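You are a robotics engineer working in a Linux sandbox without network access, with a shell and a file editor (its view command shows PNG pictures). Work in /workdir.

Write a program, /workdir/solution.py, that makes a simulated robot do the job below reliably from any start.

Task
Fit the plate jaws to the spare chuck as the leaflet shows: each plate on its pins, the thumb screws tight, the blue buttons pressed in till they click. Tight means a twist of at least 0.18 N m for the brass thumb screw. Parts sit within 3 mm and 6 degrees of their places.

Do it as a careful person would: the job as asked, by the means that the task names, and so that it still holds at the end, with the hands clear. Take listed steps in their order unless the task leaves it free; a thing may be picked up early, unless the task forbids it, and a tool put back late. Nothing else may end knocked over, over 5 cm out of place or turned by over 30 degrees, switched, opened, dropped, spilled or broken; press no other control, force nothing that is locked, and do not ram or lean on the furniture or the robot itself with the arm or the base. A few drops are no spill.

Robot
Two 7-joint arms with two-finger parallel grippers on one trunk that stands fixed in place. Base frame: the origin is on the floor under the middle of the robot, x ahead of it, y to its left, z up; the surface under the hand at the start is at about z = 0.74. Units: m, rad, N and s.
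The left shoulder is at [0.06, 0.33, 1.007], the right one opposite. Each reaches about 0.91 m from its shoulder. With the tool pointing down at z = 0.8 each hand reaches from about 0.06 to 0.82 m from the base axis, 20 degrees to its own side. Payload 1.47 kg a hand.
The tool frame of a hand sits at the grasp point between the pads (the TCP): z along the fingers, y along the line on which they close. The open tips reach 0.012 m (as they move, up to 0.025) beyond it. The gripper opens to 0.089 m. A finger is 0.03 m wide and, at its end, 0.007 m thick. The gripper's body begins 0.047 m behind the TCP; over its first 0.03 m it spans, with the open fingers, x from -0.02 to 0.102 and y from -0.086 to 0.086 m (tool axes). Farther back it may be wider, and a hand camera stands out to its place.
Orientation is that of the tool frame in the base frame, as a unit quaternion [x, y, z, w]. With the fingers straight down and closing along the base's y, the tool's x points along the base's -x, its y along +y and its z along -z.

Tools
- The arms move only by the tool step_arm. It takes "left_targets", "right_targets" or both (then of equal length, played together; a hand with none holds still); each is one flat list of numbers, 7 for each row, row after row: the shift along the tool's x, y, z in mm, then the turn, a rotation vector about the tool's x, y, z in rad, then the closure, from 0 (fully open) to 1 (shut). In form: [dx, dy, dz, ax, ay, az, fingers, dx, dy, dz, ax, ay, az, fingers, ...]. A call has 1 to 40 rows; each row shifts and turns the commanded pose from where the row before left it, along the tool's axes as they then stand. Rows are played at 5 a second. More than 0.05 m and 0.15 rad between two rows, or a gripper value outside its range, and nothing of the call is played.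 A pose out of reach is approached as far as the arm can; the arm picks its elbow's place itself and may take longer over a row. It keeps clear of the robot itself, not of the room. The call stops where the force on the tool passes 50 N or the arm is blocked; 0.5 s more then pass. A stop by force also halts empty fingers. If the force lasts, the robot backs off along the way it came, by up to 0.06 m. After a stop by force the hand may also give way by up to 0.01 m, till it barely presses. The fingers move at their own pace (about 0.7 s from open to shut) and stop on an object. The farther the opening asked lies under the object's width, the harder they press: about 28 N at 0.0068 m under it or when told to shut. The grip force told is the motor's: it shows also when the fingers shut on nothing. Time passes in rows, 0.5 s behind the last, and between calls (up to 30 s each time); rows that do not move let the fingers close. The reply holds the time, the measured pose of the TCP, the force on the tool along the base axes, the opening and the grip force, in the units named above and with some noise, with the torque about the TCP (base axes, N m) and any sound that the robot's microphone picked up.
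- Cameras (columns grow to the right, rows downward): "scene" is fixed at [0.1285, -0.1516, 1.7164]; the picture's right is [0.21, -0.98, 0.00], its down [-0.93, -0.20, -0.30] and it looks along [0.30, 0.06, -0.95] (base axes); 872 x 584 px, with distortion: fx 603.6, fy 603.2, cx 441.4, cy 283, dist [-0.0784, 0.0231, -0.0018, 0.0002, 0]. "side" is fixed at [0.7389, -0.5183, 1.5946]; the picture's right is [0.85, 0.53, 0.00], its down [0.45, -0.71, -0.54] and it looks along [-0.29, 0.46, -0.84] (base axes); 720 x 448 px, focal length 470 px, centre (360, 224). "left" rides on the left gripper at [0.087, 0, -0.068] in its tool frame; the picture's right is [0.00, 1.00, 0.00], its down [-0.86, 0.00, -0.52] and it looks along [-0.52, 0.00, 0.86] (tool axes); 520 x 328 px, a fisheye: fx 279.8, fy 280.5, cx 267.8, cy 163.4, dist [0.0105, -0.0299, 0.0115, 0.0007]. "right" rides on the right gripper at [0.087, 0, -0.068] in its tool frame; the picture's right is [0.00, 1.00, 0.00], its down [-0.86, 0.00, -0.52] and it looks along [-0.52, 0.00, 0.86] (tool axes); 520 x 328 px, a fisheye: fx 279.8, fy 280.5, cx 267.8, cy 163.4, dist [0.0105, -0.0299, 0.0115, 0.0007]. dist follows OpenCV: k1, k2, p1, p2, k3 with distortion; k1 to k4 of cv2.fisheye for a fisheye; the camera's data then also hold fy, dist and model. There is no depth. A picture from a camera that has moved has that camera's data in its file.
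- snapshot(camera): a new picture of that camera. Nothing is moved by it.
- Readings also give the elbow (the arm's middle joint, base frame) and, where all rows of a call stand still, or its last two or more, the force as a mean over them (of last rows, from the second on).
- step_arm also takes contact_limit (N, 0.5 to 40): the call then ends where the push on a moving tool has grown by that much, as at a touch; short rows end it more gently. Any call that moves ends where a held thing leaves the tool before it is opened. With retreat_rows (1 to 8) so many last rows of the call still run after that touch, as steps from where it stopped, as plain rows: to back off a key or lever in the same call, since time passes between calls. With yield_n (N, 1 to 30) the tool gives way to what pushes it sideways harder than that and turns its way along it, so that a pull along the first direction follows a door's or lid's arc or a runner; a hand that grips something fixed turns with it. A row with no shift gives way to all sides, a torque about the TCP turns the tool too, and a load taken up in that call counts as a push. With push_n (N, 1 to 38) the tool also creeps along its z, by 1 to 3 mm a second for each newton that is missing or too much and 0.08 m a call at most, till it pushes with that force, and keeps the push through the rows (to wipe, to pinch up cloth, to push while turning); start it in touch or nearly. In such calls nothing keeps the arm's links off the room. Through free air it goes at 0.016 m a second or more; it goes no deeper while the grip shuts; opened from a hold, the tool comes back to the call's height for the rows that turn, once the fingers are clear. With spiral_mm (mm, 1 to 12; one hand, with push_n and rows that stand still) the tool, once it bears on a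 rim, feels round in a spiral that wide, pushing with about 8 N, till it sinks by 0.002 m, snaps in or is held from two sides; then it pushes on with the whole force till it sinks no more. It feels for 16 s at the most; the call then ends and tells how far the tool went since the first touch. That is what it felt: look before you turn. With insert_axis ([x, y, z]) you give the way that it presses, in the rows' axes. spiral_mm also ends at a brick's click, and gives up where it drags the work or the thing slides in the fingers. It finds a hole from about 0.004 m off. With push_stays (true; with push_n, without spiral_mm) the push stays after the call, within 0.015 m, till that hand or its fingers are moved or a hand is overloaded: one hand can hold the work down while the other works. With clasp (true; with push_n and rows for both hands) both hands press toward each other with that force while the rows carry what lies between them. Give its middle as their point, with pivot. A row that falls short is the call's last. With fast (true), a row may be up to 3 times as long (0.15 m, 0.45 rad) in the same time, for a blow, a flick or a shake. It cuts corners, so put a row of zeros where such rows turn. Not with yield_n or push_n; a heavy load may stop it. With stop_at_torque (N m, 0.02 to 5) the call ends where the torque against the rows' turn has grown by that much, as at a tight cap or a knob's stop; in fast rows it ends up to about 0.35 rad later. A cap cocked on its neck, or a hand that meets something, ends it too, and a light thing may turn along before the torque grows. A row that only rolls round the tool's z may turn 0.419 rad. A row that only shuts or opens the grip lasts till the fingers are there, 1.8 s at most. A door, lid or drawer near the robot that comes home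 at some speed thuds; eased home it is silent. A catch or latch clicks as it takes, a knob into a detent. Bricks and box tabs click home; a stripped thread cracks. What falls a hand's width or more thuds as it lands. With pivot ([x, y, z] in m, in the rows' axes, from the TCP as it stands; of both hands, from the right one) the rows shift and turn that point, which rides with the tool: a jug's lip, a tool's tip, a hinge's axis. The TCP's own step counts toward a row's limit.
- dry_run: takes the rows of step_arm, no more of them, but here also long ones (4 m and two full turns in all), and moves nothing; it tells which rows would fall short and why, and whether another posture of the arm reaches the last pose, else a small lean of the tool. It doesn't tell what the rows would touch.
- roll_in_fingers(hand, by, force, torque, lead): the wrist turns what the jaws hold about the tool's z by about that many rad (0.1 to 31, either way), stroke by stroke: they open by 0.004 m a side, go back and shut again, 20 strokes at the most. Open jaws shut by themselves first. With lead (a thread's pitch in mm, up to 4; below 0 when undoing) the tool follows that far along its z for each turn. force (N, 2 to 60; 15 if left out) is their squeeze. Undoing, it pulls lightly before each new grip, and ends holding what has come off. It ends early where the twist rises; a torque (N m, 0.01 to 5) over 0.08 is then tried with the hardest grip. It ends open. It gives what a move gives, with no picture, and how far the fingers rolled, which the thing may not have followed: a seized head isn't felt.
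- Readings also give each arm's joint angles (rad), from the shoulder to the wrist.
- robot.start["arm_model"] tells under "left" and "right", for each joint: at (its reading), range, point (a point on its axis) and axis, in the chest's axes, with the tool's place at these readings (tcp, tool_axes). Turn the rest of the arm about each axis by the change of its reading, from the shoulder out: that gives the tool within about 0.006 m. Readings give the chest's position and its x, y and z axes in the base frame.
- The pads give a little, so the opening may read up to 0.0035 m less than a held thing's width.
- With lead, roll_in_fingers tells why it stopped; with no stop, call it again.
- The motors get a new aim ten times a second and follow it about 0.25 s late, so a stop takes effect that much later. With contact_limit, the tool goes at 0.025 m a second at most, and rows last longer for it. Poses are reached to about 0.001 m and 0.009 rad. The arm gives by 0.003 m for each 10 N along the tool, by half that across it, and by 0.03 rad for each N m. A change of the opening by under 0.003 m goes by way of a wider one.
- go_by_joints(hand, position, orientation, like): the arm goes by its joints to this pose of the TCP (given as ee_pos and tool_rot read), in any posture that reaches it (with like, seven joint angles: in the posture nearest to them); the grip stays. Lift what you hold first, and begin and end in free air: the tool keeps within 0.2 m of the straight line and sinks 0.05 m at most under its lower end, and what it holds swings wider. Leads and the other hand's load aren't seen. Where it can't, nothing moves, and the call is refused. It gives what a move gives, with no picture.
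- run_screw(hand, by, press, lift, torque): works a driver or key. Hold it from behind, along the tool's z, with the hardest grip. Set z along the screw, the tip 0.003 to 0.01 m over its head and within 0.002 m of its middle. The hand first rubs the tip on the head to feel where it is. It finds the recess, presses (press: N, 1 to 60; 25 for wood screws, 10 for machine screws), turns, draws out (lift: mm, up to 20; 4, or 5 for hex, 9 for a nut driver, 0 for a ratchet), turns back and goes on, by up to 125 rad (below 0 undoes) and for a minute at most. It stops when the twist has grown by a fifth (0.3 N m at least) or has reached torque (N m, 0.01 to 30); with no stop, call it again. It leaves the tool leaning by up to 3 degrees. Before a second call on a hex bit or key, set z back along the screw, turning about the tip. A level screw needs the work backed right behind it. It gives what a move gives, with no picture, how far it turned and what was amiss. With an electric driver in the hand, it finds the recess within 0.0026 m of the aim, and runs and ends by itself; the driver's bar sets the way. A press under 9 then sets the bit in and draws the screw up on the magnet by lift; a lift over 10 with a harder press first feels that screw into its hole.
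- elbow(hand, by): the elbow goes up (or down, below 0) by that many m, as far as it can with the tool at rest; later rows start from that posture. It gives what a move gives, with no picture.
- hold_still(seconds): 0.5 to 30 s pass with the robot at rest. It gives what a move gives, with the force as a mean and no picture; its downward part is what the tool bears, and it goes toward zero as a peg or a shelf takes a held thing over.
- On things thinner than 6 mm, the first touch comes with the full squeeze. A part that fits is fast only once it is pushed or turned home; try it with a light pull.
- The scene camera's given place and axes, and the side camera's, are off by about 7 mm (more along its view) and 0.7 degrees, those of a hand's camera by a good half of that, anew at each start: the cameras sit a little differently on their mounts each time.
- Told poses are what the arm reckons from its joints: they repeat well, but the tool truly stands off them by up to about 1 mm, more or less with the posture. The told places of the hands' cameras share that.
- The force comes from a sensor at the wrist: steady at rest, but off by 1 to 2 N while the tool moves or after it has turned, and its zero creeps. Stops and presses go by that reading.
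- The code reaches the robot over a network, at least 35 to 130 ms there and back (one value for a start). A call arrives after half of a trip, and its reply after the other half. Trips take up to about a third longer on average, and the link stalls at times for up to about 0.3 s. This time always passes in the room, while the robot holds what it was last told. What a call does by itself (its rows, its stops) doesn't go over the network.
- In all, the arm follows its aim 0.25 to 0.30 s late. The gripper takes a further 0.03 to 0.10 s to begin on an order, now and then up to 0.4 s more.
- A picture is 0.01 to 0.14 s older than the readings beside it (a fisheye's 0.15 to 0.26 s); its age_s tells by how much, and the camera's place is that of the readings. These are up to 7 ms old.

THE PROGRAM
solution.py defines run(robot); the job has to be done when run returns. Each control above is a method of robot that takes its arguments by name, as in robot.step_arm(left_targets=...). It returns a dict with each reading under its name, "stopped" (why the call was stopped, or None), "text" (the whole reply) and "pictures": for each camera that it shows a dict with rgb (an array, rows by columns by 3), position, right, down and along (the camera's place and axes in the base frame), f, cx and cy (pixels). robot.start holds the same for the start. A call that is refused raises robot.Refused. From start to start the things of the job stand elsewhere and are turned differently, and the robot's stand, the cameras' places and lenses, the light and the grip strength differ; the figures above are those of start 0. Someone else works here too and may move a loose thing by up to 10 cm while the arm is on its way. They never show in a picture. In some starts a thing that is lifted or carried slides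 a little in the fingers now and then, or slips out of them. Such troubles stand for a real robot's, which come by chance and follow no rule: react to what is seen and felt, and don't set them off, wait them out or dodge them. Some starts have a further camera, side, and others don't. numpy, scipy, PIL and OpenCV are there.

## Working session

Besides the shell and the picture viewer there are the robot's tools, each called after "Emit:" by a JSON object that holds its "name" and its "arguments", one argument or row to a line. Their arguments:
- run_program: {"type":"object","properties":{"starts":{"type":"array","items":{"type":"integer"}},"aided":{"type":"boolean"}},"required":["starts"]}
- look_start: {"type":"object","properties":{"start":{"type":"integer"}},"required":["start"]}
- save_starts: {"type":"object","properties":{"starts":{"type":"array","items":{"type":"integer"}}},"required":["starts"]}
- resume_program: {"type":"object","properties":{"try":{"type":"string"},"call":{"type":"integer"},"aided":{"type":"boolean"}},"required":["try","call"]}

Start 0 reads:
t: 0.0
left_ee_pos: [0.4589, 0.0592, 1.0152]
left_tool_rot: [0.001, 1.0, 0.0, -0.001]
left_ft_force: [0.0, 0.0, 0.0]
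left_ft_torque: [0.0, 0.0, 0.0]
left_finger_gap: 0.0888
left_gripper_force: 0.1
left_joint angles: [0.487, 0.016, 0.11, 1.883, 0.0, 1.244, -2.546]
left_elbow: [0.108, 0.2978, 1.2989]
right_ee_pos: [0.4019, -0.3186, 1.0401]
right_tool_rot: [0.0, 1.0, 0.001, 0.001]
right_ft_force: [0.0, 0.0, 0.0]
right_ft_torque: [0.0, 0.0, 0.0]
right_finger_gap: 0.0888
right_gripper_force: 0.0
right_joint angles: [1.082, -0.726, -0.766, 2.248, -0.48, 1.473, -2.634]
right_elbow: [0.0141, -0.4939, 1.251]
chest position: [0.0001, -0.0001, 1.007]
chest axes: [[1.0, 0.0004, 0.0], [-0.0004, 1.0, 0.0], [0.0, 0.0, 1.0]]
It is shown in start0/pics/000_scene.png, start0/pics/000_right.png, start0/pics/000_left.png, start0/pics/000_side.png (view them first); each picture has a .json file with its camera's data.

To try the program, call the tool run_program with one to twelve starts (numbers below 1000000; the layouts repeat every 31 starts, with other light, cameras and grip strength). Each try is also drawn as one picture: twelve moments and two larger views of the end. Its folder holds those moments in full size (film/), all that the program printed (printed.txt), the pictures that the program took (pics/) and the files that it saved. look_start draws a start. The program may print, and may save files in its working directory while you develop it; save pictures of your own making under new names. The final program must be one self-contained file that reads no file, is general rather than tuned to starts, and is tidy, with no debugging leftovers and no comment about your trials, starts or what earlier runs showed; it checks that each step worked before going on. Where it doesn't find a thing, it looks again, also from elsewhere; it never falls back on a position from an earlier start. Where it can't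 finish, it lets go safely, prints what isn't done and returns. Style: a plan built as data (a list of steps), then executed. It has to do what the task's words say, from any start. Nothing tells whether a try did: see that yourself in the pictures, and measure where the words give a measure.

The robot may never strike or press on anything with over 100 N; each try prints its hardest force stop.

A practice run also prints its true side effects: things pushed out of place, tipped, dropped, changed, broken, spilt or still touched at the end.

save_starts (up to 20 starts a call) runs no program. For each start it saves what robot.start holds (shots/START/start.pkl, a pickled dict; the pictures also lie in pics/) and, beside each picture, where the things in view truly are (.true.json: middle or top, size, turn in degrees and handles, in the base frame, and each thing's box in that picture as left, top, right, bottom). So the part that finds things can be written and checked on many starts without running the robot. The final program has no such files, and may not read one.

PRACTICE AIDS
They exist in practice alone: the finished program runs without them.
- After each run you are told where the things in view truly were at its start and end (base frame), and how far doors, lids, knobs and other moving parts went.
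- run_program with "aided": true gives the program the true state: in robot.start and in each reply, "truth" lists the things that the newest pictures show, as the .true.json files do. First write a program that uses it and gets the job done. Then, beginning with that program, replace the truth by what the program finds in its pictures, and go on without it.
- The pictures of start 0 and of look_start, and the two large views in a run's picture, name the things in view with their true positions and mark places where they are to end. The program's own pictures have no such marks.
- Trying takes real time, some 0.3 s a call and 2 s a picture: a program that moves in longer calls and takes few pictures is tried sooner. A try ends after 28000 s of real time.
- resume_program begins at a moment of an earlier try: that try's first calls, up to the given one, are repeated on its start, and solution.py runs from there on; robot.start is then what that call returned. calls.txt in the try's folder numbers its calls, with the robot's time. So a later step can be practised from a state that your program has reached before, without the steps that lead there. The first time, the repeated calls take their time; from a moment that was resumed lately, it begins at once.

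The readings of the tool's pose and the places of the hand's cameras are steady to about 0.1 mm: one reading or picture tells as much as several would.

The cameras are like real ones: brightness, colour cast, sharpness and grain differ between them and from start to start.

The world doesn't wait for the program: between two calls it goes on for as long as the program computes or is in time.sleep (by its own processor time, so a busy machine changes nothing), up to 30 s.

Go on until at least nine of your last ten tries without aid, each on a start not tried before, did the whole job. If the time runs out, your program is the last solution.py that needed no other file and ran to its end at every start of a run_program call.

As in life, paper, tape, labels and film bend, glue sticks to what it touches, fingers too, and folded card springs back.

```bash
cd /workdir; ls -laR . | head -50; cat start0/pics/*.json; nproc; free -g; python3 -c "import cv2, numpy, scipy; print(cv2.__version__, numpy.__version__, scipy.__version__)"
```

```text
.:
total 16
drwxr-xr-x  4 agent agent 4096 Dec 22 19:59 .
drwxr-xr-x 22 root  root  4096 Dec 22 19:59 ..
drwxr-xr-x  2 agent agent 4096 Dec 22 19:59 pics
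drwxr-xr-x  3 agent agent 4096 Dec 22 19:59 start0

./pics:
total 8
drwxr-xr-x 2 agent agent 4096 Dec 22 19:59 .
drwxr-xr-x 4 agent agent 4096 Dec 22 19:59 ..

./start0:
total 12
drwxr-xr-x 3 agent agent 4096 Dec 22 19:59 .
drwxr-xr-x 4 agent agent 4096 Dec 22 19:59 ..
drwxr-xr-x 2 agent agent 4096 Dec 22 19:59 pics

./start0/pics:
total 1884
drwxr-xr-x 2 agent agent   4096 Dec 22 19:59 .
drwxr-xr-x 3 agent agent   4096 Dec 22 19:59 ..
-rw-r--r-- 1 agent agent    267 Jan  1  1970 000_left.json
-rw-r--r-- 1 agent agent 271739 Jan  1  1970 000_left.png
-rw-r--r-- 1 agent agent    268 Jan  1  1970 000_right.json
-rw-r--r-- 1 agent agent 301686 Jan  1  1970 000_right.png
-rw-r--r-- 1 agent agent    278 Jan  1  1970 000_scene.json
-rw-r--r-- 1 agent agent 783911 Jan  1  1970 000_scene.png
-rw-r--r-- 1 agent agent    198 Jan  1  1970 000_side.json
-rw-r--r-- 1 agent agent 540313 Jan  1  1970 000_side.png
{"position": [0.3726, 0.0605, 1.0827], "right": [0.0006, 1.0, -0.0012], "down": [0.8566, 0.0, 0.516], "along": [0.516, -0.0014, -0.8566], "f": 279.8, "cx": 267.8, "cy": 163.4, "fy": 280.5, "dist": [0.0105, -0.0299, 0.0115, 0.0007], "model": "fisheye", "age_s": 0.161}{"position": [0.3155, -0.319, 1.1081], "right": [-0.001, 1.0, -0.0], "down": [0.8553, 0.0008, 0.5181], "along": [0.5181, 0.0005, -0.8553], "f": 279.8, "cx": 267.8, "cy": 163.4, "fy": 280.5, "dist": [0.0105, -0.0299, 0.0115, 0.0007], "model": "fisheye", "age_s": 0.211}{"position": [0.1285, -0.1516, 1.7164], "right": [0.2064, -0.9785, 0.0], "down": [-0.9326, -0.1967, -0.3024], "along": [0.2959, 0.0624, -0.9532], "f": 603.6, "cx": 441.4, "cy": 283.0, "fy": 603.2, "dist": [-0.0784, 0.0231, -0.0018, 0.0002, 0], "model": "radial", "age_s": 0.093}{"position": [0.7389, -0.5183, 1.5946], "right": [0.8457, 0.5337, 0.0], "down":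 [0.4476, -0.7093, -0.5446], "along": [-0.2907, 0.4606, -0.8387], "f": 469.9, "cx": 360.0, "cy": 224.0, "age_s": 0.082}2
               total        used        free      shared  buff/cache   available
Mem:               3           0           3           0           0           3
Swap:              0           0           0
4.12.0 2.3.5 1.16.1
```

View /workdir/start0/pics/000_scene.png

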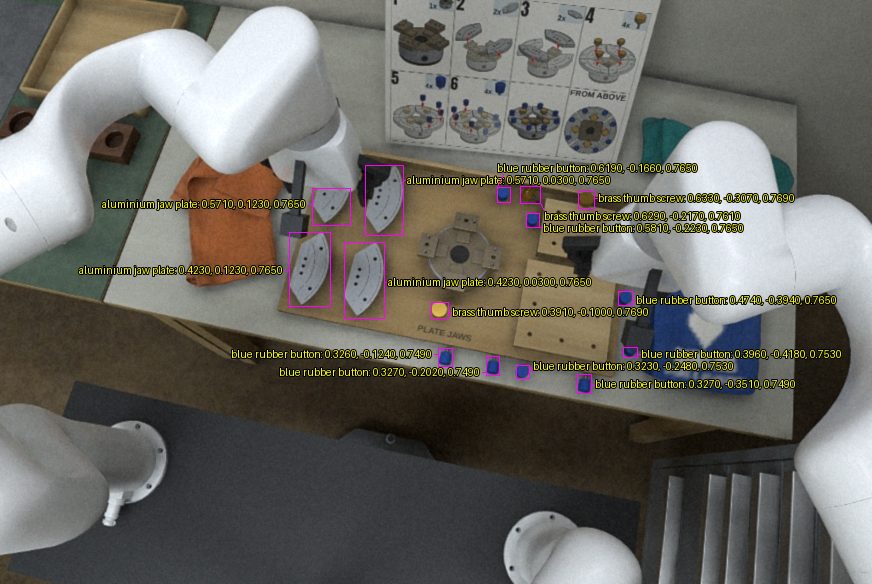

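View /workdir/start0/pics/000_right.png

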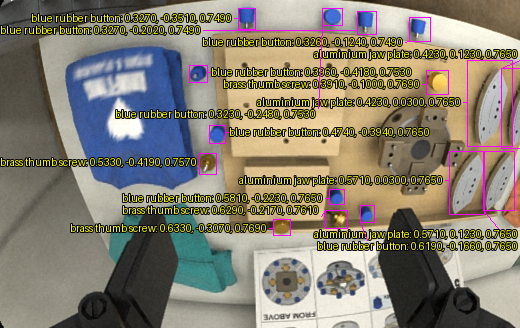

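View /workdir/start0/pics/000_left.png

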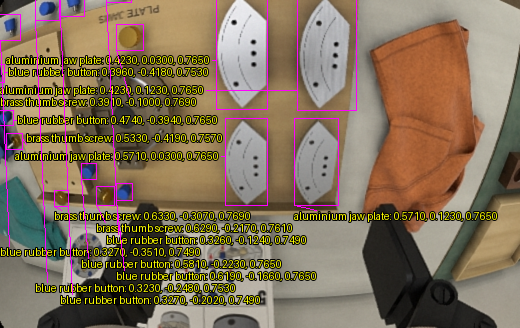

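View /workdir/start0/pics/000_side.png

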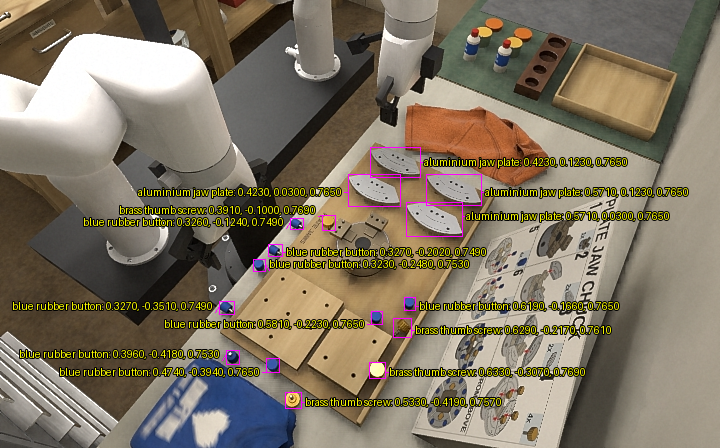

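Emit:
{"name": "save_starts", "arguments": {
  "starts": [0,1,2,3,4,5,6,7,8,9,10,11,12,13,14,15]
}}

```text
shots/0: start.pkl, pics/000_scene.true.json, pics/000_right.true.json, pics/000_left.true.json, pics/000_side.true.json
shots/1: start.pkl, pics/000_scene.true.json, pics/000_right.true.json, pics/000_left.true.json, pics/000_side.true.json
shots/2: start.pkl, pics/000_scene.true.json, pics/000_right.true.json, pics/000_left.true.json, pics/000_side.true.json
shots/3: start.pkl, pics/000_scene.true.json, pics/000_right.true.json, pics/000_left.true.json, pics/000_side.true.json
shots/4: start.pkl, pics/000_scene.true.json, pics/000_right.true.json, pics/000_left.true.json, pics/000_side.true.json
shots/5: start.pkl, pics/000_scene.true.json, pics/000_right.true.json, pics/000_left.true.json, pics/000_side.true.json
shots/6: start.pkl, pics/000_scene.true.json, pics/000_right.true.json, pics/000_left.true.json, pics/000_side.true.json
shots/7: start.pkl, pics/000_scene.true.json, pics/000_right.true.json, pics/000_left.true.json, pics/000_side.true.json
shots/8: start.pkl, pics/000_scene.true.json, pics/000_right.true.json, pics/000_left.true.json, pics/000_side.true.json
shots/9: start.pkl, pics/000_scene.true.json, pics/000_right.true.json, pics/000_left.true.json, pics/000_side.true.json
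shots/10: start.pkl, pics/000_scene.true.json, pics/000_right.true.json, pics/000_left.true.json, pics/000_side.true.json
shots/11: start.pkl, pics/000_scene.true.json, pics/000_right.true.json, pics/000_left.true.json, pics/000_side.true.json
shots/12: start.pkl, pics/000_scene.true.json, pics/000_right.true.json, pics/000_left.true.json, pics/000_side.true.json
shots/13: start.pkl, pics/000_scene.true.json, pics/000_right.true.json, pics/000_left.true.json, pics/000_side.true.json
shots/14: start.pkl, pics/000_scene.true.json, pics/000_right.true.json, pics/000_left.true.json, pics/000_side.true.json
shots/15: start.pkl, pics/000_scene.true.json, pics/000_right.true.json, pics/000_left.true.json, pics/000_side.true.json
```

Emit:
{"name": "save_starts", "arguments": {
  "starts": [16,17,18,19,20,21,22,23,24,25,26,27,28,29,30]
}}

```text
shots/16: start.pkl, pics/000_scene.true.json, pics/000_right.true.json, pics/000_left.true.json, pics/000_side.true.json
shots/17: start.pkl, pics/000_scene.true.json, pics/000_right.true.json, pics/000_left.true.json, pics/000_side.true.json
shots/18: start.pkl, pics/000_scene.true.json, pics/000_right.true.json, pics/000_left.true.json, pics/000_side.true.json
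shots/19: start.pkl, pics/000_scene.true.json, pics/000_right.true.json, pics/000_left.true.json, pics/000_side.true.json
shots/20: start.pkl, pics/000_scene.true.json, pics/000_right.true.json, pics/000_left.true.json, pics/000_side.true.json
shots/21: start.pkl, pics/000_scene.true.json, pics/000_right.true.json, pics/000_left.true.json, pics/000_side.true.json
shots/22: start.pkl, pics/000_scene.true.json, pics/000_right.true.json, pics/000_left.true.json, pics/000_side.true.json
shots/23: start.pkl, pics/000_scene.true.json, pics/000_right.true.json, pics/000_left.true.json, pics/000_side.true.json
shots/24: start.pkl, pics/000_scene.true.json, pics/000_right.true.json, pics/000_left.true.json, pics/000_side.true.json
shots/25: start.pkl, pics/000_scene.true.json, pics/000_right.true.json, pics/000_left.true.json, pics/000_side.true.json
shots/26: start.pkl, pics/000_scene.true.json, pics/000_right.true.json, pics/000_left.true.json, pics/000_side.true.json
shots/27: start.pkl, pics/000_scene.true.json, pics/000_right.true.json, pics/000_left.true.json, pics/000_side.true.json
shots/28: start.pkl, pics/000_scene.true.json, pics/000_right.true.json, pics/000_left.true.json, pics/000_side.true.json
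shots/29: start.pkl, pics/000_scene.true.json, pics/000_right.true.json, pics/000_left.true.json, pics/000_side.true.json
shots/30: start.pkl, pics/000_scene.true.json, pics/000_right.true.json, pics/000_left.true.json, pics/000_side.true.json
```

```bash
cd /workdir; ls -R shots/0; cat shots/0/pics/000_scene.true.json; python3 -c "
import pickle
d=pickle.load(open('shots/0/start.pkl','rb'))
for k,v in d.items():
    if k=='pictures':
        for c,p in v.items(): print(c,{a:(b.shape if a=='rgb' else b) for a,b in p.items()})
    else: print(k,repr(v))
"
```

```text
shots/0:
pics
start.pkl

shots/0/pics:
000_left.json
000_left.png
000_left.true.json
000_right.json
000_right.png
000_right.true.json
000_scene.json
000_scene.png
000_scene.true.json
000_side.json
000_side.png
000_side.true.json
{"time_s": 0.0, "things": [{"name": "aluminium jaw plate", "centre": [0.423, 0.123, 0.765], "size": [0.055, 0.131, 0.01], "yaw": -90.0, "tilt": 0, "foot_top_z": [0.76, 0.77], "box": [289, 232, 330, 306]}, {"name": "aluminium jaw plate", "centre": [0.571, 0.123, 0.765], "size": [0.055, 0.131, 0.01], "yaw": -90.0, "tilt": 0, "foot_top_z": [0.76, 0.77], "box": [312, 188, 350, 225]}, {"name": "aluminium jaw plate", "centre": [0.423, 0.03, 0.765], "size": [0.055, 0.131, 0.01], "yaw": -90.0, "tilt": 0, "foot_top_z": [0.76, 0.77], "box": [344, 242, 384, 318]}, {"name": "aluminium jaw plate", "centre": [0.571, 0.03, 0.765], "size": [0.055, 0.131, 0.01], "yaw": -90.0, "tilt": 0, "foot_top_z": [0.76, 0.77], "box": [365, 165, 403, 235]}, {"name": "brass thumb screw", "centre": [0.633, -0.307, 0.769], "size": [0.026, 0.026, 0.034], "yaw": 20.0, "tilt": 3, "foot_top_z": [0.751, 0.786], "box": [578, 191, 594, 208]}, {"name": "brass thumb screw", "centre": [0.533, -0.419, 0.757], "size": [0.026, 0.026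, 0.034], "yaw": -9.0, "tilt": 180, "foot_top_z": [0.74, 0.773]}, {"name": "brass thumb screw", "centre": [0.629, -0.217, 0.761], "size": [0.026, 0.026, 0.034], "yaw": 10.0, "tilt": 65, "foot_top_z": [0.738, 0.785], "box": [520, 186, 540, 203]}, {"name": "brass thumb screw", "centre": [0.391, -0.1, 0.769], "size": [0.026, 0.026, 0.034], "yaw": 16.0, "tilt": 0, "foot_top_z": [0.752, 0.786], "box": [431, 302, 448, 318]}, {"name": "blue rubber button", "centre": [0.396, -0.418, 0.753], "size": [0.02, 0.02, 0.026], "yaw": -109.0, "tilt": 180, "foot_top_z": [0.74, 0.766], "box": [623, 347, 637, 357]}, {"name": "blue rubber button", "centre": [0.326, -0.124, 0.749], "size": [0.02, 0.02, 0.026], "yaw": -88.0, "tilt": 86, "foot_top_z": [0.734, 0.764], "box": [438, 348, 452, 366]}, {"name": "blue rubber button", "centre": [0.474, -0.394, 0.765], "size": [0.02, 0.02, 0.026], "yaw": 41.0, "tilt": 0, "foot_top_z": [0.752, 0.779], "box": [618, 291, 632, 305]}, {"name": "blue rubber button", "centre": [0.327, -0.351, 0.749], "size": [0.02, 0.02, 0.026], "yaw": 83.0, "tilt": 86, "foot_top_z": [0.734, 0.765], "box": [577, 374, 591, 393]}, {"name": "blue rubber button", "centre": [0.581, -0.223, 0.765], "size": [0.02, 0.02, 0.026], "yaw": 161.0, "tilt": 0, "foot_top_z": [0.752, 0.779], "box": [526, 213, 539, 227]}, {"name": "blue rubber button", "centre": [0.619, -0.166, 0.765], "size": [0.02, 0.02, 0.026], "yaw": 134.0, "tilt": 0, "foot_top_z": [0.752, 0.779], "box": [497, 187, 510, 202]}, {"name": "blue rubber button", "centre": [0.323, -0.248, 0.753], "size": [0.02, 0.02, 0.026], "yaw": -6.0, "tilt": 0, "foot_top_z": [0.74, 0.767], "box": [516, 365, 529, 378]}, {"name": "blue rubber button", "centre": [0.327, -0.202, 0.749], "size": [0.02, 0.02, 0.026], "yaw": 87.0, "tilt": 86, "foot_top_z":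 [0.734, 0.764], "box": [486, 356, 499, 375]}]}stopped None
text 't: 0.0\nleft_ee_pos: [0.4589, 0.0592, 1.0152]\nleft_tool_rot: [0.001, 1.0, 0.0, -0.001]\nleft_ft_force: [0.0, 0.0, 0.0]\nleft_ft_torque: [0.0, 0.0, 0.0]\nleft_finger_gap: 0.0888\nleft_gripper_force: 0.1\nleft_joint angles: [0.487, 0.016, 0.11, 1.883, 0.0, 1.244, -2.546]\nleft_elbow: [0.108, 0.2978, 1.2989]\nright_ee_pos: [0.4019, -0.3186, 1.0401]\nright_tool_rot: [0.0, 1.0, 0.001, 0.001]\nright_ft_force: [0.0, 0.0, 0.0]\nright_ft_torque: [0.0, 0.0, 0.0]\nright_finger_gap: 0.0888\nright_gripper_force: 0.0\nright_joint angles: [1.082, -0.726, -0.766, 2.248, -0.48, 1.473, -2.634]\nright_elbow: [0.0141, -0.4939, 1.251]\nchest position: [0.0001, -0.0001, 1.007]\nchest axes: [[1.0, 0.0004, 0.0], [-0.0004, 1.0, 0.0], [0.0, 0.0, 1.0]]'
t 0.0
left_ee_pos [0.4589, 0.0592, 1.0152]
left_tool_rot [0.001, 1.0, 0.0, -0.001]
left_ft_force [0.0, 0.0, 0.0]
left_ft_torque [0.0, 0.0, 0.0]
left_finger_gap 0.0888
left_gripper_force 0.1
left_joint angles [0.487, 0.016, 0.11, 1.883, 0.0, 1.244, -2.546]
left_elbow [0.108, 0.2978, 1.2989]
right_ee_pos [0.4019, -0.3186, 1.0401]
right_tool_rot [0.0, 1.0, 0.001, 0.001]
right_ft_force [0.0, 0.0, 0.0]
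right_ft_torque [0.0, 0.0, 0.0]
right_finger_gap 0.0888
right_gripper_force 0.0
right_joint angles [1.082, -0.726, -0.766, 2.248, -0.48, 1.473, -2.634]
right_elbow [0.0141, -0.4939, 1.251]
chest position [0.0001, -0.0001, 1.007]
chest axes [[1.0, 0.0004, 0.0], [-0.0004, 1.0, 0.0], [0.0, 0.0, 1.0]]
scene {'position': array([ 0.1285, -0.1516,  1.7164]), 'right': array([ 0.2064, -0.9785,  0.    ]), 'down': array([-0.9326, -0.1967, -0.3024]), 'along': array([ 0.2959,  0.0624, -0.9532]), 'f': 603.6, 'cx': 441.4, 'cy': 283.0, 'fy': 603.2, 'dist': array([-0.0784,  0.0231, -0.0018,  0.0002,  0.    ]), 'model': 'radial', 'age_s': 0.093, 'rgb': (584, 872, 3)}
right {'position': array([ 0.3155, -0.319 ,  1.1081]), 'right': array([-0.001,  1.   , -0.   ]), 'down': array([8.553e-01, 8.000e-04, 5.181e-01]), 'along': array([ 5.181e-01,  5.000e-04, -8.553e-01]), 'f': 279.8, 'cx': 267.8, 'cy': 163.4, 'fy': 280.5, 'dist': array([ 0.0105, -0.0299,  0.0115,  0.0007]), 'model': 'fisheye', 'age_s': 0.211, 'rgb': (328, 520, 3)}
left {'position': array([0.3726, 0.0605, 1.0827]), 'right': array([ 6.0e-04,  1.0e+00, -1.2e-03]), 'down': array([0.8566, 0.    , 0.516 ]), 'along': array([ 0.516 , -0.0014, -0.8566]), 'f': 279.8, 'cx': 267.8, 'cy': 163.4, 'fy': 280.5, 'dist': array([ 0.0105, -0.0299,  0.0115,  0.0007]), 'model': 'fisheye', 'age_s': 0.161, 'rgb': (328, 520, 3)}
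side {'position': array([ 0.7389, -0.5183,  1.5946]), 'right': array([0.8457, 0.5337, 0.    ]), 'down': array([ 0.4476, -0.7093, -0.5446]), 'along': array([-0.2907,  0.4606, -0.8387]), 'f': 469.9, 'cx': 360.0, 'cy': 224.0, 'age_s': 0.082, 'rgb': (448, 720, 3)}
arm_model {'left': {'at': [0.48764, 0.01641, 0.10943, 1.88269, -0.00052, 1.24372, -2.54574], 'range': [[-3.05433, 3.05433], [-2.02458, 2.05949], [-3.05433, 3.05433], [-0.05236, 3.15905], [-3.05433, 3.05433], [-1.65806, 3.10669], [-3.05433, 3.05433]], 'point': [[0.06, 0.33, 0.0], [0.06, 0.33, 0.0], [0.0642, 0.3278, 0.293], [0.1076, 0.2982, 0.2921], [0.3964, 0.1019, 0.2551], [0.3964, 0.1019, 0.2551], [0.4591, 0.0591, 0.158]], 'axis': [[0.0, 0.0, -1.0], [0.4685, 0.8834, 0.0], [-0.0144, 0.0077, -0.9999], [0.5622, 0.827, -0.0018], [-0.7826, 0.5327, 0.3222], [0.5623, 0.8269, -0.0013], [0.0015, 0.0005, 1.0]], 'slides': [False, False, False, False, False, False, False], 'tcp': [0.4589, 0.059, 0.0082], 'tool_axes': [[-1.0, 0.0013, 0.0015], [0.0013, 1.0, -0.0005], [-0.0015, -0.0005, -1.0]]}, 'right': {'at': [1.08141, -0.72518, -0.76568, 2.24729, -0.47979, 1.47341, -2.63405], 'range': [[-3.05433, 3.05433], [-2.02458, 2.05949], [-3.05433, 3.05433], [-0.05236, 3.15905], [-3.05433, 3.05433], [-1.65806, 3.10669], [-3.05433, 3.05433]], 'point': [[0.06, -0.33, 0.0], [0.06, -0.33, 0.0], [-0.0314, -0.5015, 0.2193], [0.0141, -0.4936, 0.2444], [0.3351, -0.356, 0.28], [0.3351, -0.356, 0.28], [0.4017, -0.319, 0.1831]], 'axis': [[0.0, 0.0, 1.0], [-0.8826, 0.4701, 0.0], [-0.3118, -0.5854, 0.7484], [-0.3925, 0.7967, 0.4596], [0.8699, 0.4838, -0.0957], [-0.486, 0.8739, 0.0002], [0.0012, 0.0009, -1.0]], 'slides': [False, False, False, False, False, False, False], 'tcp': [0.4019, -0.3188, 0.0333], 'tool_axes': [[-1.0, -0.0001, -0.0012], [-0.0001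, 1.0, 0.0009], [0.0012, 0.0009, -1.0]]}}
```

```bash
cd /workdir; mkdir -p v; cat > util.py <<'E'
import pickle, numpy as np, cv2, json
from PIL import Image
def load(s): return pickle.load(open(f'/workdir/shots/{s}/start.pkl','rb'))
def up(im,k): return cv2.resize(im,None,fx=k,fy=k,interpolation=cv2.INTER_CUBIC)
def save(n,im): Image.fromarray(im).save('/workdir/v/'+n+'.png')
E
python3 -c "
from util import *
d=load(0)
im=d['pictures']['scene']['rgb']
save('a',up(im[0:170,370:680],5))
save('b',up(im[140:410,270:680],4))
save('c',up(d['pictures']['right']['rgb'],3))
"
```

```text
(no output)
```

View /workdir/v/a.png

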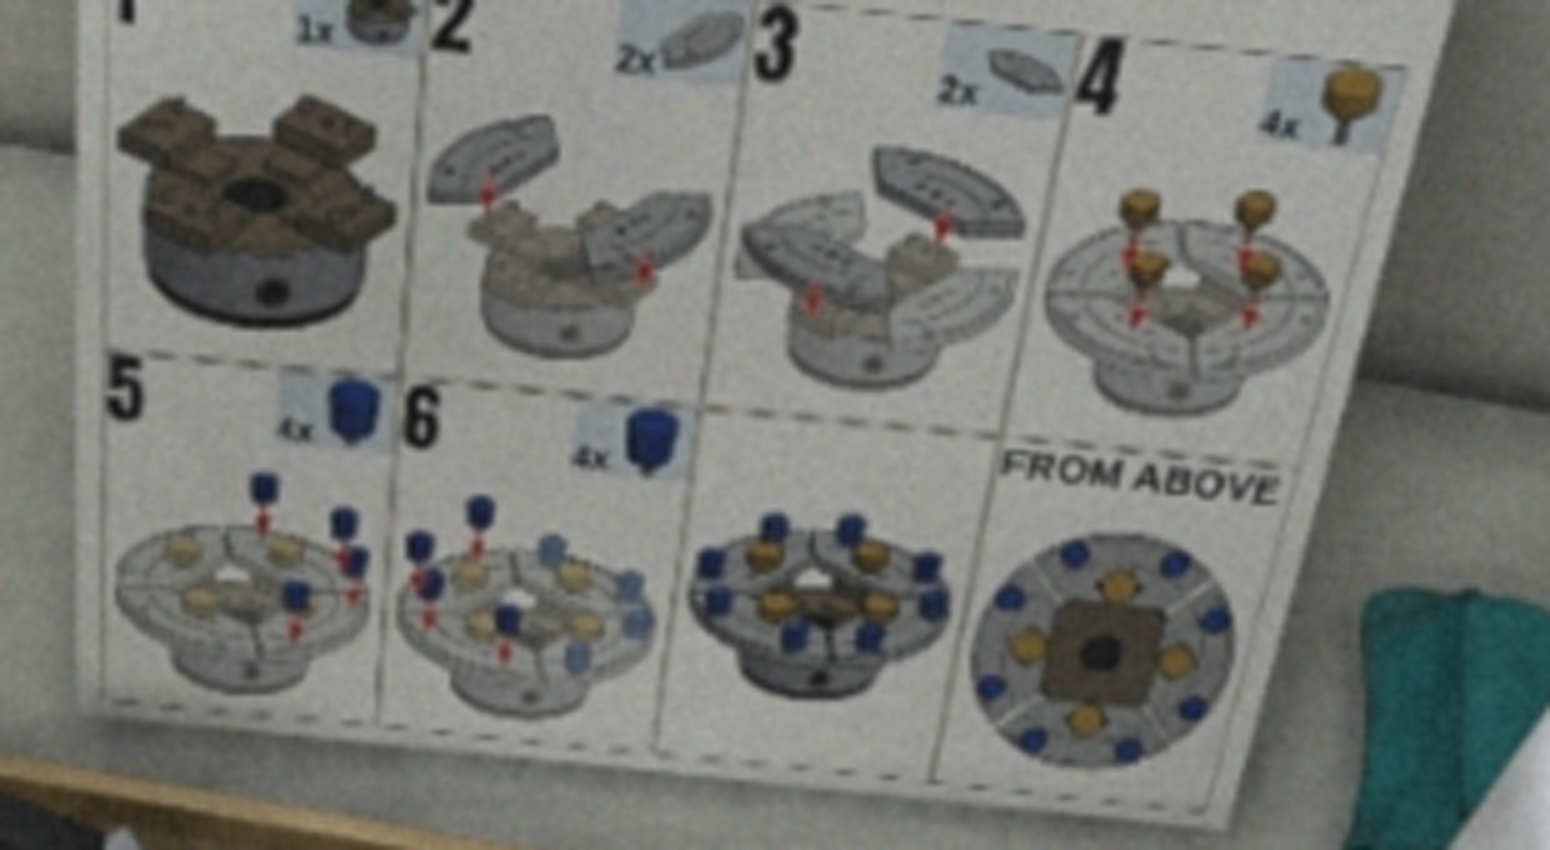

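View /workdir/v/b.png

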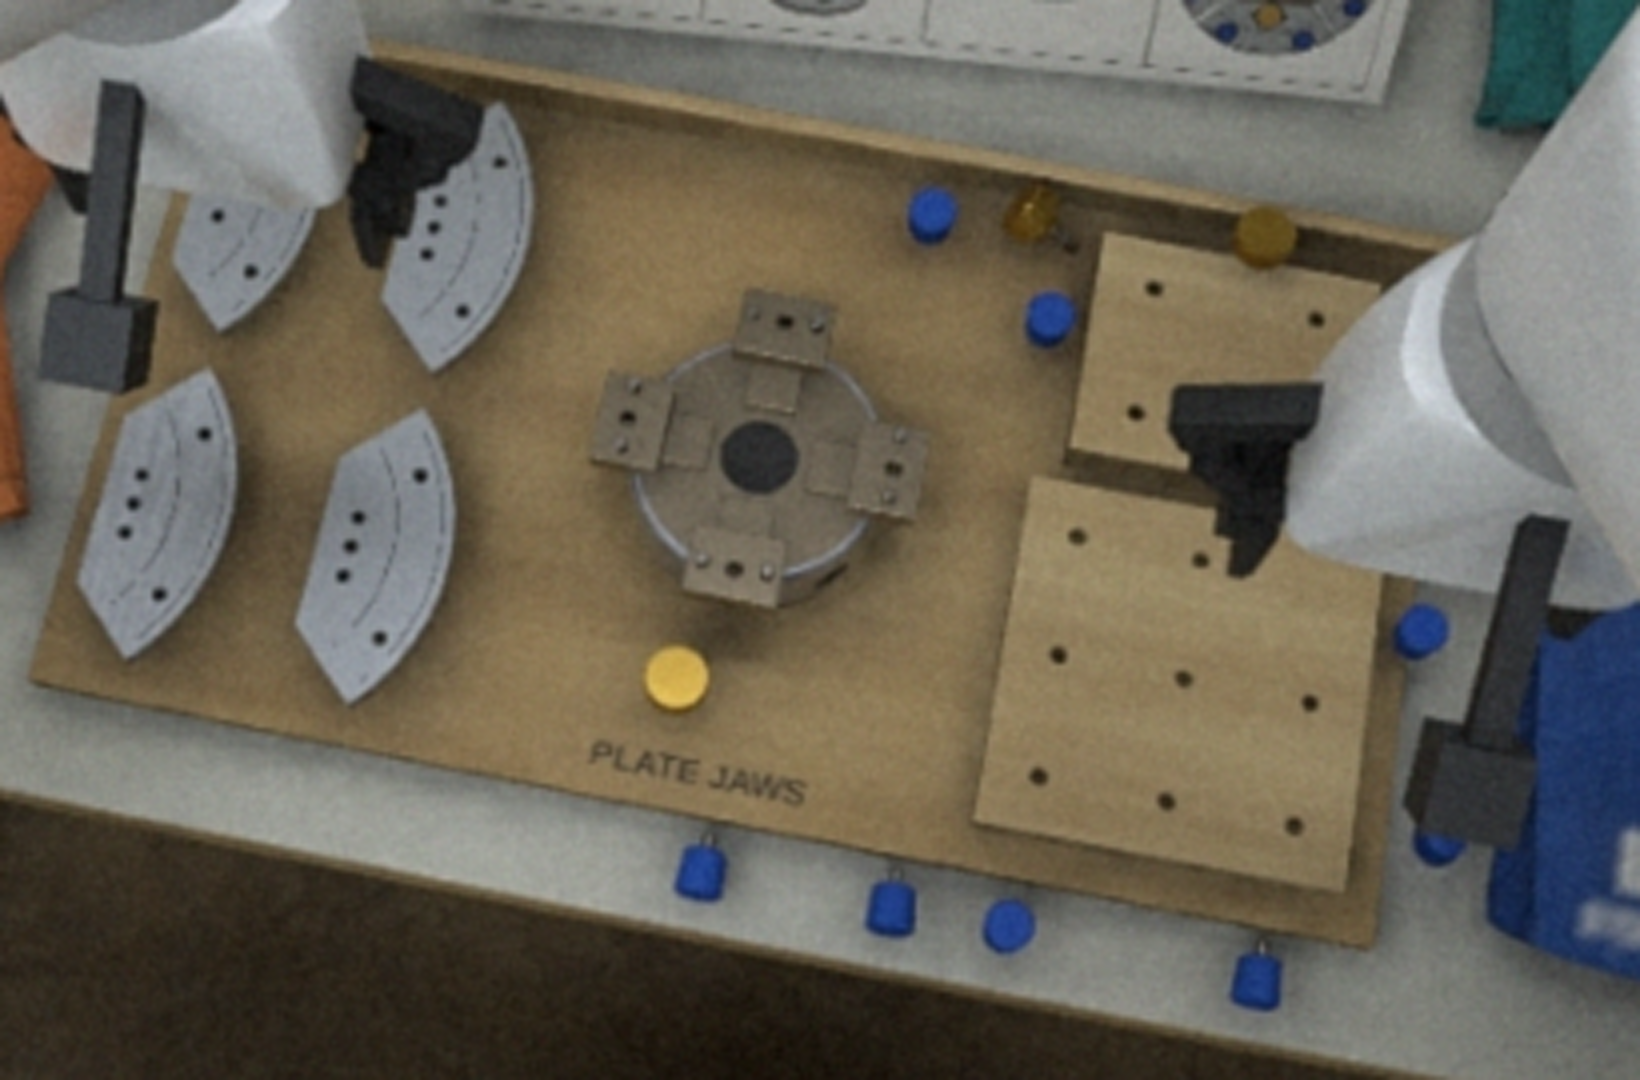

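View /workdir/v/c.png

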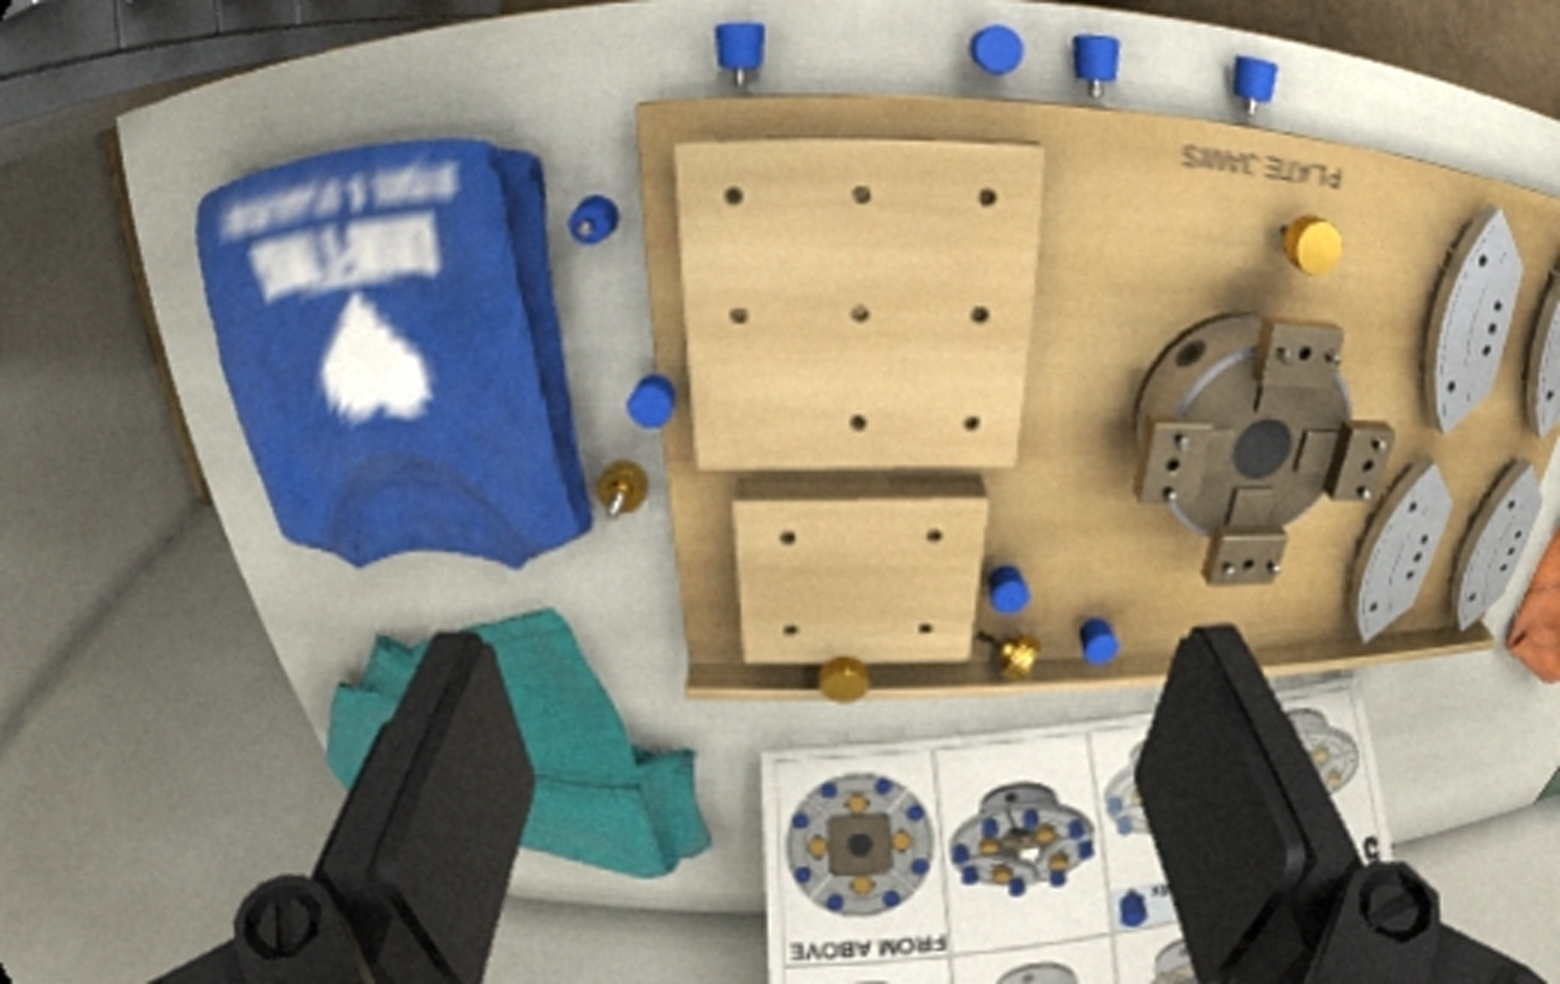

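```bash
cd /workdir; python3 -c "
from util import *
for g in range(0,31,4):
    ims=[]
    for s in range(g,g+4):
        if s>30: ims.append(ims[-1]*0); continue
        im=load(s)['pictures']['scene']['rgb'].copy()
        cv2.putText(im,str(s),(10,560),0,1.2,(255,255,0),2)
        ims.append(im)
    save('m%d'%g,np.vstack([np.hstack(ims[:2]),np.hstack(ims[2:])]))
for s in range(31):
    d=load(s); print(s,list(d['pictures']),d['left_ee_pos'],d['right_ee_pos'],d['chest position'],d['pictures']['scene']['position'],d['pictures']['scene']['f'],d['pictures']['right']['f'])
"
```

```text
0 ['scene', 'right', 'left', 'side'] [0.4589, 0.0592, 1.0152] [0.4019, -0.3186, 1.0401] [0.0001, -0.0001, 1.007] [ 0.1285 -0.1516  1.7164] 603.6 279.8
1 ['scene', 'right', 'left', 'side'] [0.4055, 0.223, 1.0996] [0.4334, -0.1626, 1.014] [0.0001, -0.0, 1.007] [0.2581 0.0588 1.7641] 509.8 279.8
2 ['scene', 'right', 'left', 'side'] [0.3896, 0.0378, 1.0943] [0.3792, -0.3756, 1.0824] [0.0002, -0.0, 1.0071] [0.0888 0.0356 1.6945] 546.0 279.8
3 ['scene', 'right', 'left', 'side'] [0.4395, 0.282, 1.0406] [0.3755, -0.1128, 1.1153] [0.0001, 0.0001, 1.0071] [0.0386 0.0319 1.7346] 636.1 279.8
4 ['scene', 'right', 'left', 'side'] [0.4452, 0.2561, 1.0291] [0.4167, -0.2011, 1.0611] [-0.0001, 0.0001, 1.007] [0.0407 0.2239 2.0427] 743.0 279.8
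5 ['scene', 'right', 'left', 'side'] [0.3875, 0.0529, 1.0677] [0.407, -0.2191, 1.0839] [-0.0001, 0.0, 1.0069] [ 0.4929 -0.039   1.7542] 537.7 279.8
6 ['scene', 'right', 'left', 'side'] [0.38, 0.0947, 1.1014] [0.4212, -0.192, 1.0339] [-0.0, 0.0001, 1.0069] [ 0.1318 -0.2097  1.7642] 644.6 279.8
7 ['scene', 'right', 'left', 'side'] [0.4076, 0.2195, 1.0238] [0.4333, -0.1633, 1.0238] [0.0, 0.0001, 1.007] [ 0.0128 -0.0544  2.0888] 743.0 279.8
8 ['scene', 'right', 'left', 'side'] [0.4428, 0.1352, 1.0393] [0.4176, -0.1999, 1.0623] [0.0, -0.0, 1.007] [ 0.0153 -0.0806  1.7267] 707.6 279.8
9 ['scene', 'right', 'left', 'side'] [0.4307, 0.2551, 1.0356] [0.4199, -0.1946, 1.0861] [-0.0002, 0.0001, 1.0069] [0.0518 0.166  1.7563] 617.1 279.8
10 ['scene', 'right', 'left', 'side'] [0.4445, 0.1282, 1.0562] [0.3983, -0.2345, 1.0908] [-0.0, 0.0001, 1.007] [ 0.643  -0.1912  1.7323] 561.9 279.8
11 ['scene', 'right', 'left', 'side'] [0.4418, 0.1386, 1.0268] [0.4116, -0.2133, 1.0326] [-0.0, -0.0, 1.007] [ 0.0457 -0.1557  1.695 ] 599.8 279.8
12 ['scene', 'right', 'left', 'side'] [0.3506, 0.1728, 1.1029] [0.3713, -0.1231, 1.0807] [-0.0002, 0.0, 1.007] [ 0.1184 -0.0338  1.7531] 527.6 279.8
13 ['scene', 'right', 'left', 'side'] [0.4319, 0.1671, 1.0573] [0.4153, -0.2045, 1.0333] [0.0001, 0.0001, 1.0069] [0.1061 0.0045 1.728 ] 618.0 279.8
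14 ['scene', 'right', 'left', 'side'] [0.3746, 0.1152, 1.09] [0.3936, -0.2434, 1.0865] [0.0001, 0.0001, 1.0069] [0.3637 0.1284 1.7151] 654.1 279.8
15 ['scene', 'right', 'left', 'side'] [0.37, 0.1282, 1.1164] [0.438, -0.1498, 1.0119] [0.0, -0.0001, 1.0069] [0.2038 0.1266 1.8071] 631.6 279.8
16 ['scene', 'right', 'left', 'side'] [0.3545, 0.1655, 1.1074] [0.4114, -0.213, 1.0675] [0.0001, 0.0002, 1.0069] [0.2167 0.0587 1.7211] 605.8 279.8
17 ['scene', 'right', 'left', 'side'] [0.3757, 0.1086, 1.0876] [0.4105, -0.2144, 1.0434] [-0.0, -0.0, 1.007] [-0.0476 -0.1504  2.0282] 743.0 279.8
18 ['scene', 'right', 'left', 'side'] [0.4354, 0.159, 1.0288] [0.4217, -0.1913, 1.0171] [0.0, -0.0001, 1.0069] [-0.0687 -0.0686  2.0174] 743.0 279.8
19 ['scene', 'right', 'left', 'side'] [0.5121, 0.0934, 1.0499] [0.3964, -0.239, 1.0427] [0.0001, -0.0, 1.007] [0.4381 0.1325 2.127 ] 743.0 279.8
20 ['scene', 'right', 'left', 'side'] [0.409, 0.2164, 1.0467] [0.4343, -0.1604, 1.0466] [-0.0, -0.0, 1.0071] [0.0908 0.0814 1.7147] 593.5 279.8
21 ['scene', 'right', 'left', 'side'] [0.4151, 0.2046, 1.0888] [0.4172, -0.1993, 1.0144] [-0.0001, -0.0001, 1.0071] [-0.0874 -0.1547  2.0506] 743.0 279.8
22 ['scene', 'right', 'left', 'side'] [0.3827, 0.0832, 1.1169] [0.3829, -0.2586, 1.0842] [0.0001, 0.0001, 1.007] [ 0.0329 -0.0564  1.6906] 653.7 279.8
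23 ['scene', 'right', 'left', 'side'] [0.4338, 0.1595, 1.0579] [0.4417, -0.1368, 1.0432] [0.0001, -0.0, 1.007] [ 2.0900e-02 -7.0000e-04  1.7641e+00] 598.1 279.8
24 ['scene', 'right', 'left', 'side'] [0.3849, 0.0712, 1.0971] [0.4077, -0.2193, 1.085] [-0.0, 0.0, 1.007] [0.4257 0.1108 2.1256] 743.0 279.8
25 ['scene', 'right', 'left', 'side'] [0.3641, 0.146, 1.0856] [0.4281, -0.1768, 1.0592] [-0.0001, 0.0001, 1.007] [ 0.7    -0.031   1.7345] 561.2 279.8
26 ['scene', 'right', 'left', 'side'] [0.3622, 0.1477, 1.1008] [0.427, -0.1781, 1.0482] [0.0001, -0.0001, 1.0071] [0.3112 0.1871 1.7528] 580.1 279.8
27 ['scene', 'right', 'left', 'side'] [0.3604, 0.1526, 1.119] [0.3596, -0.1556, 1.0865] [0.0001, -0.0002, 1.007] [0.1751 0.054  1.7538] 622.6 279.8
28 ['scene', 'right', 'left', 'side'] [0.4068, 0.221, 1.0467] [0.4333, -0.1617, 1.0177] [-0.0001, 0.0, 1.0071] [ 0.195  -0.0048  1.7727] 597.2 279.8
29 ['scene', 'right', 'left', 'side'] [0.4483, 0.1171, 1.0435] [0.3486, -0.1789, 1.1176] [-0.0001, -0.0001, 1.0071] [ 0.5505 -0.2393  1.7298] 532.0 279.8
30 ['scene', 'right', 'left', 'side'] [0.3593, 0.1562, 1.1181] [0.4249, -0.1839, 1.0185] [-0.0, -0.0001, 1.0073] [0.2254 0.0354 1.7685] 688.8 279.8
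```

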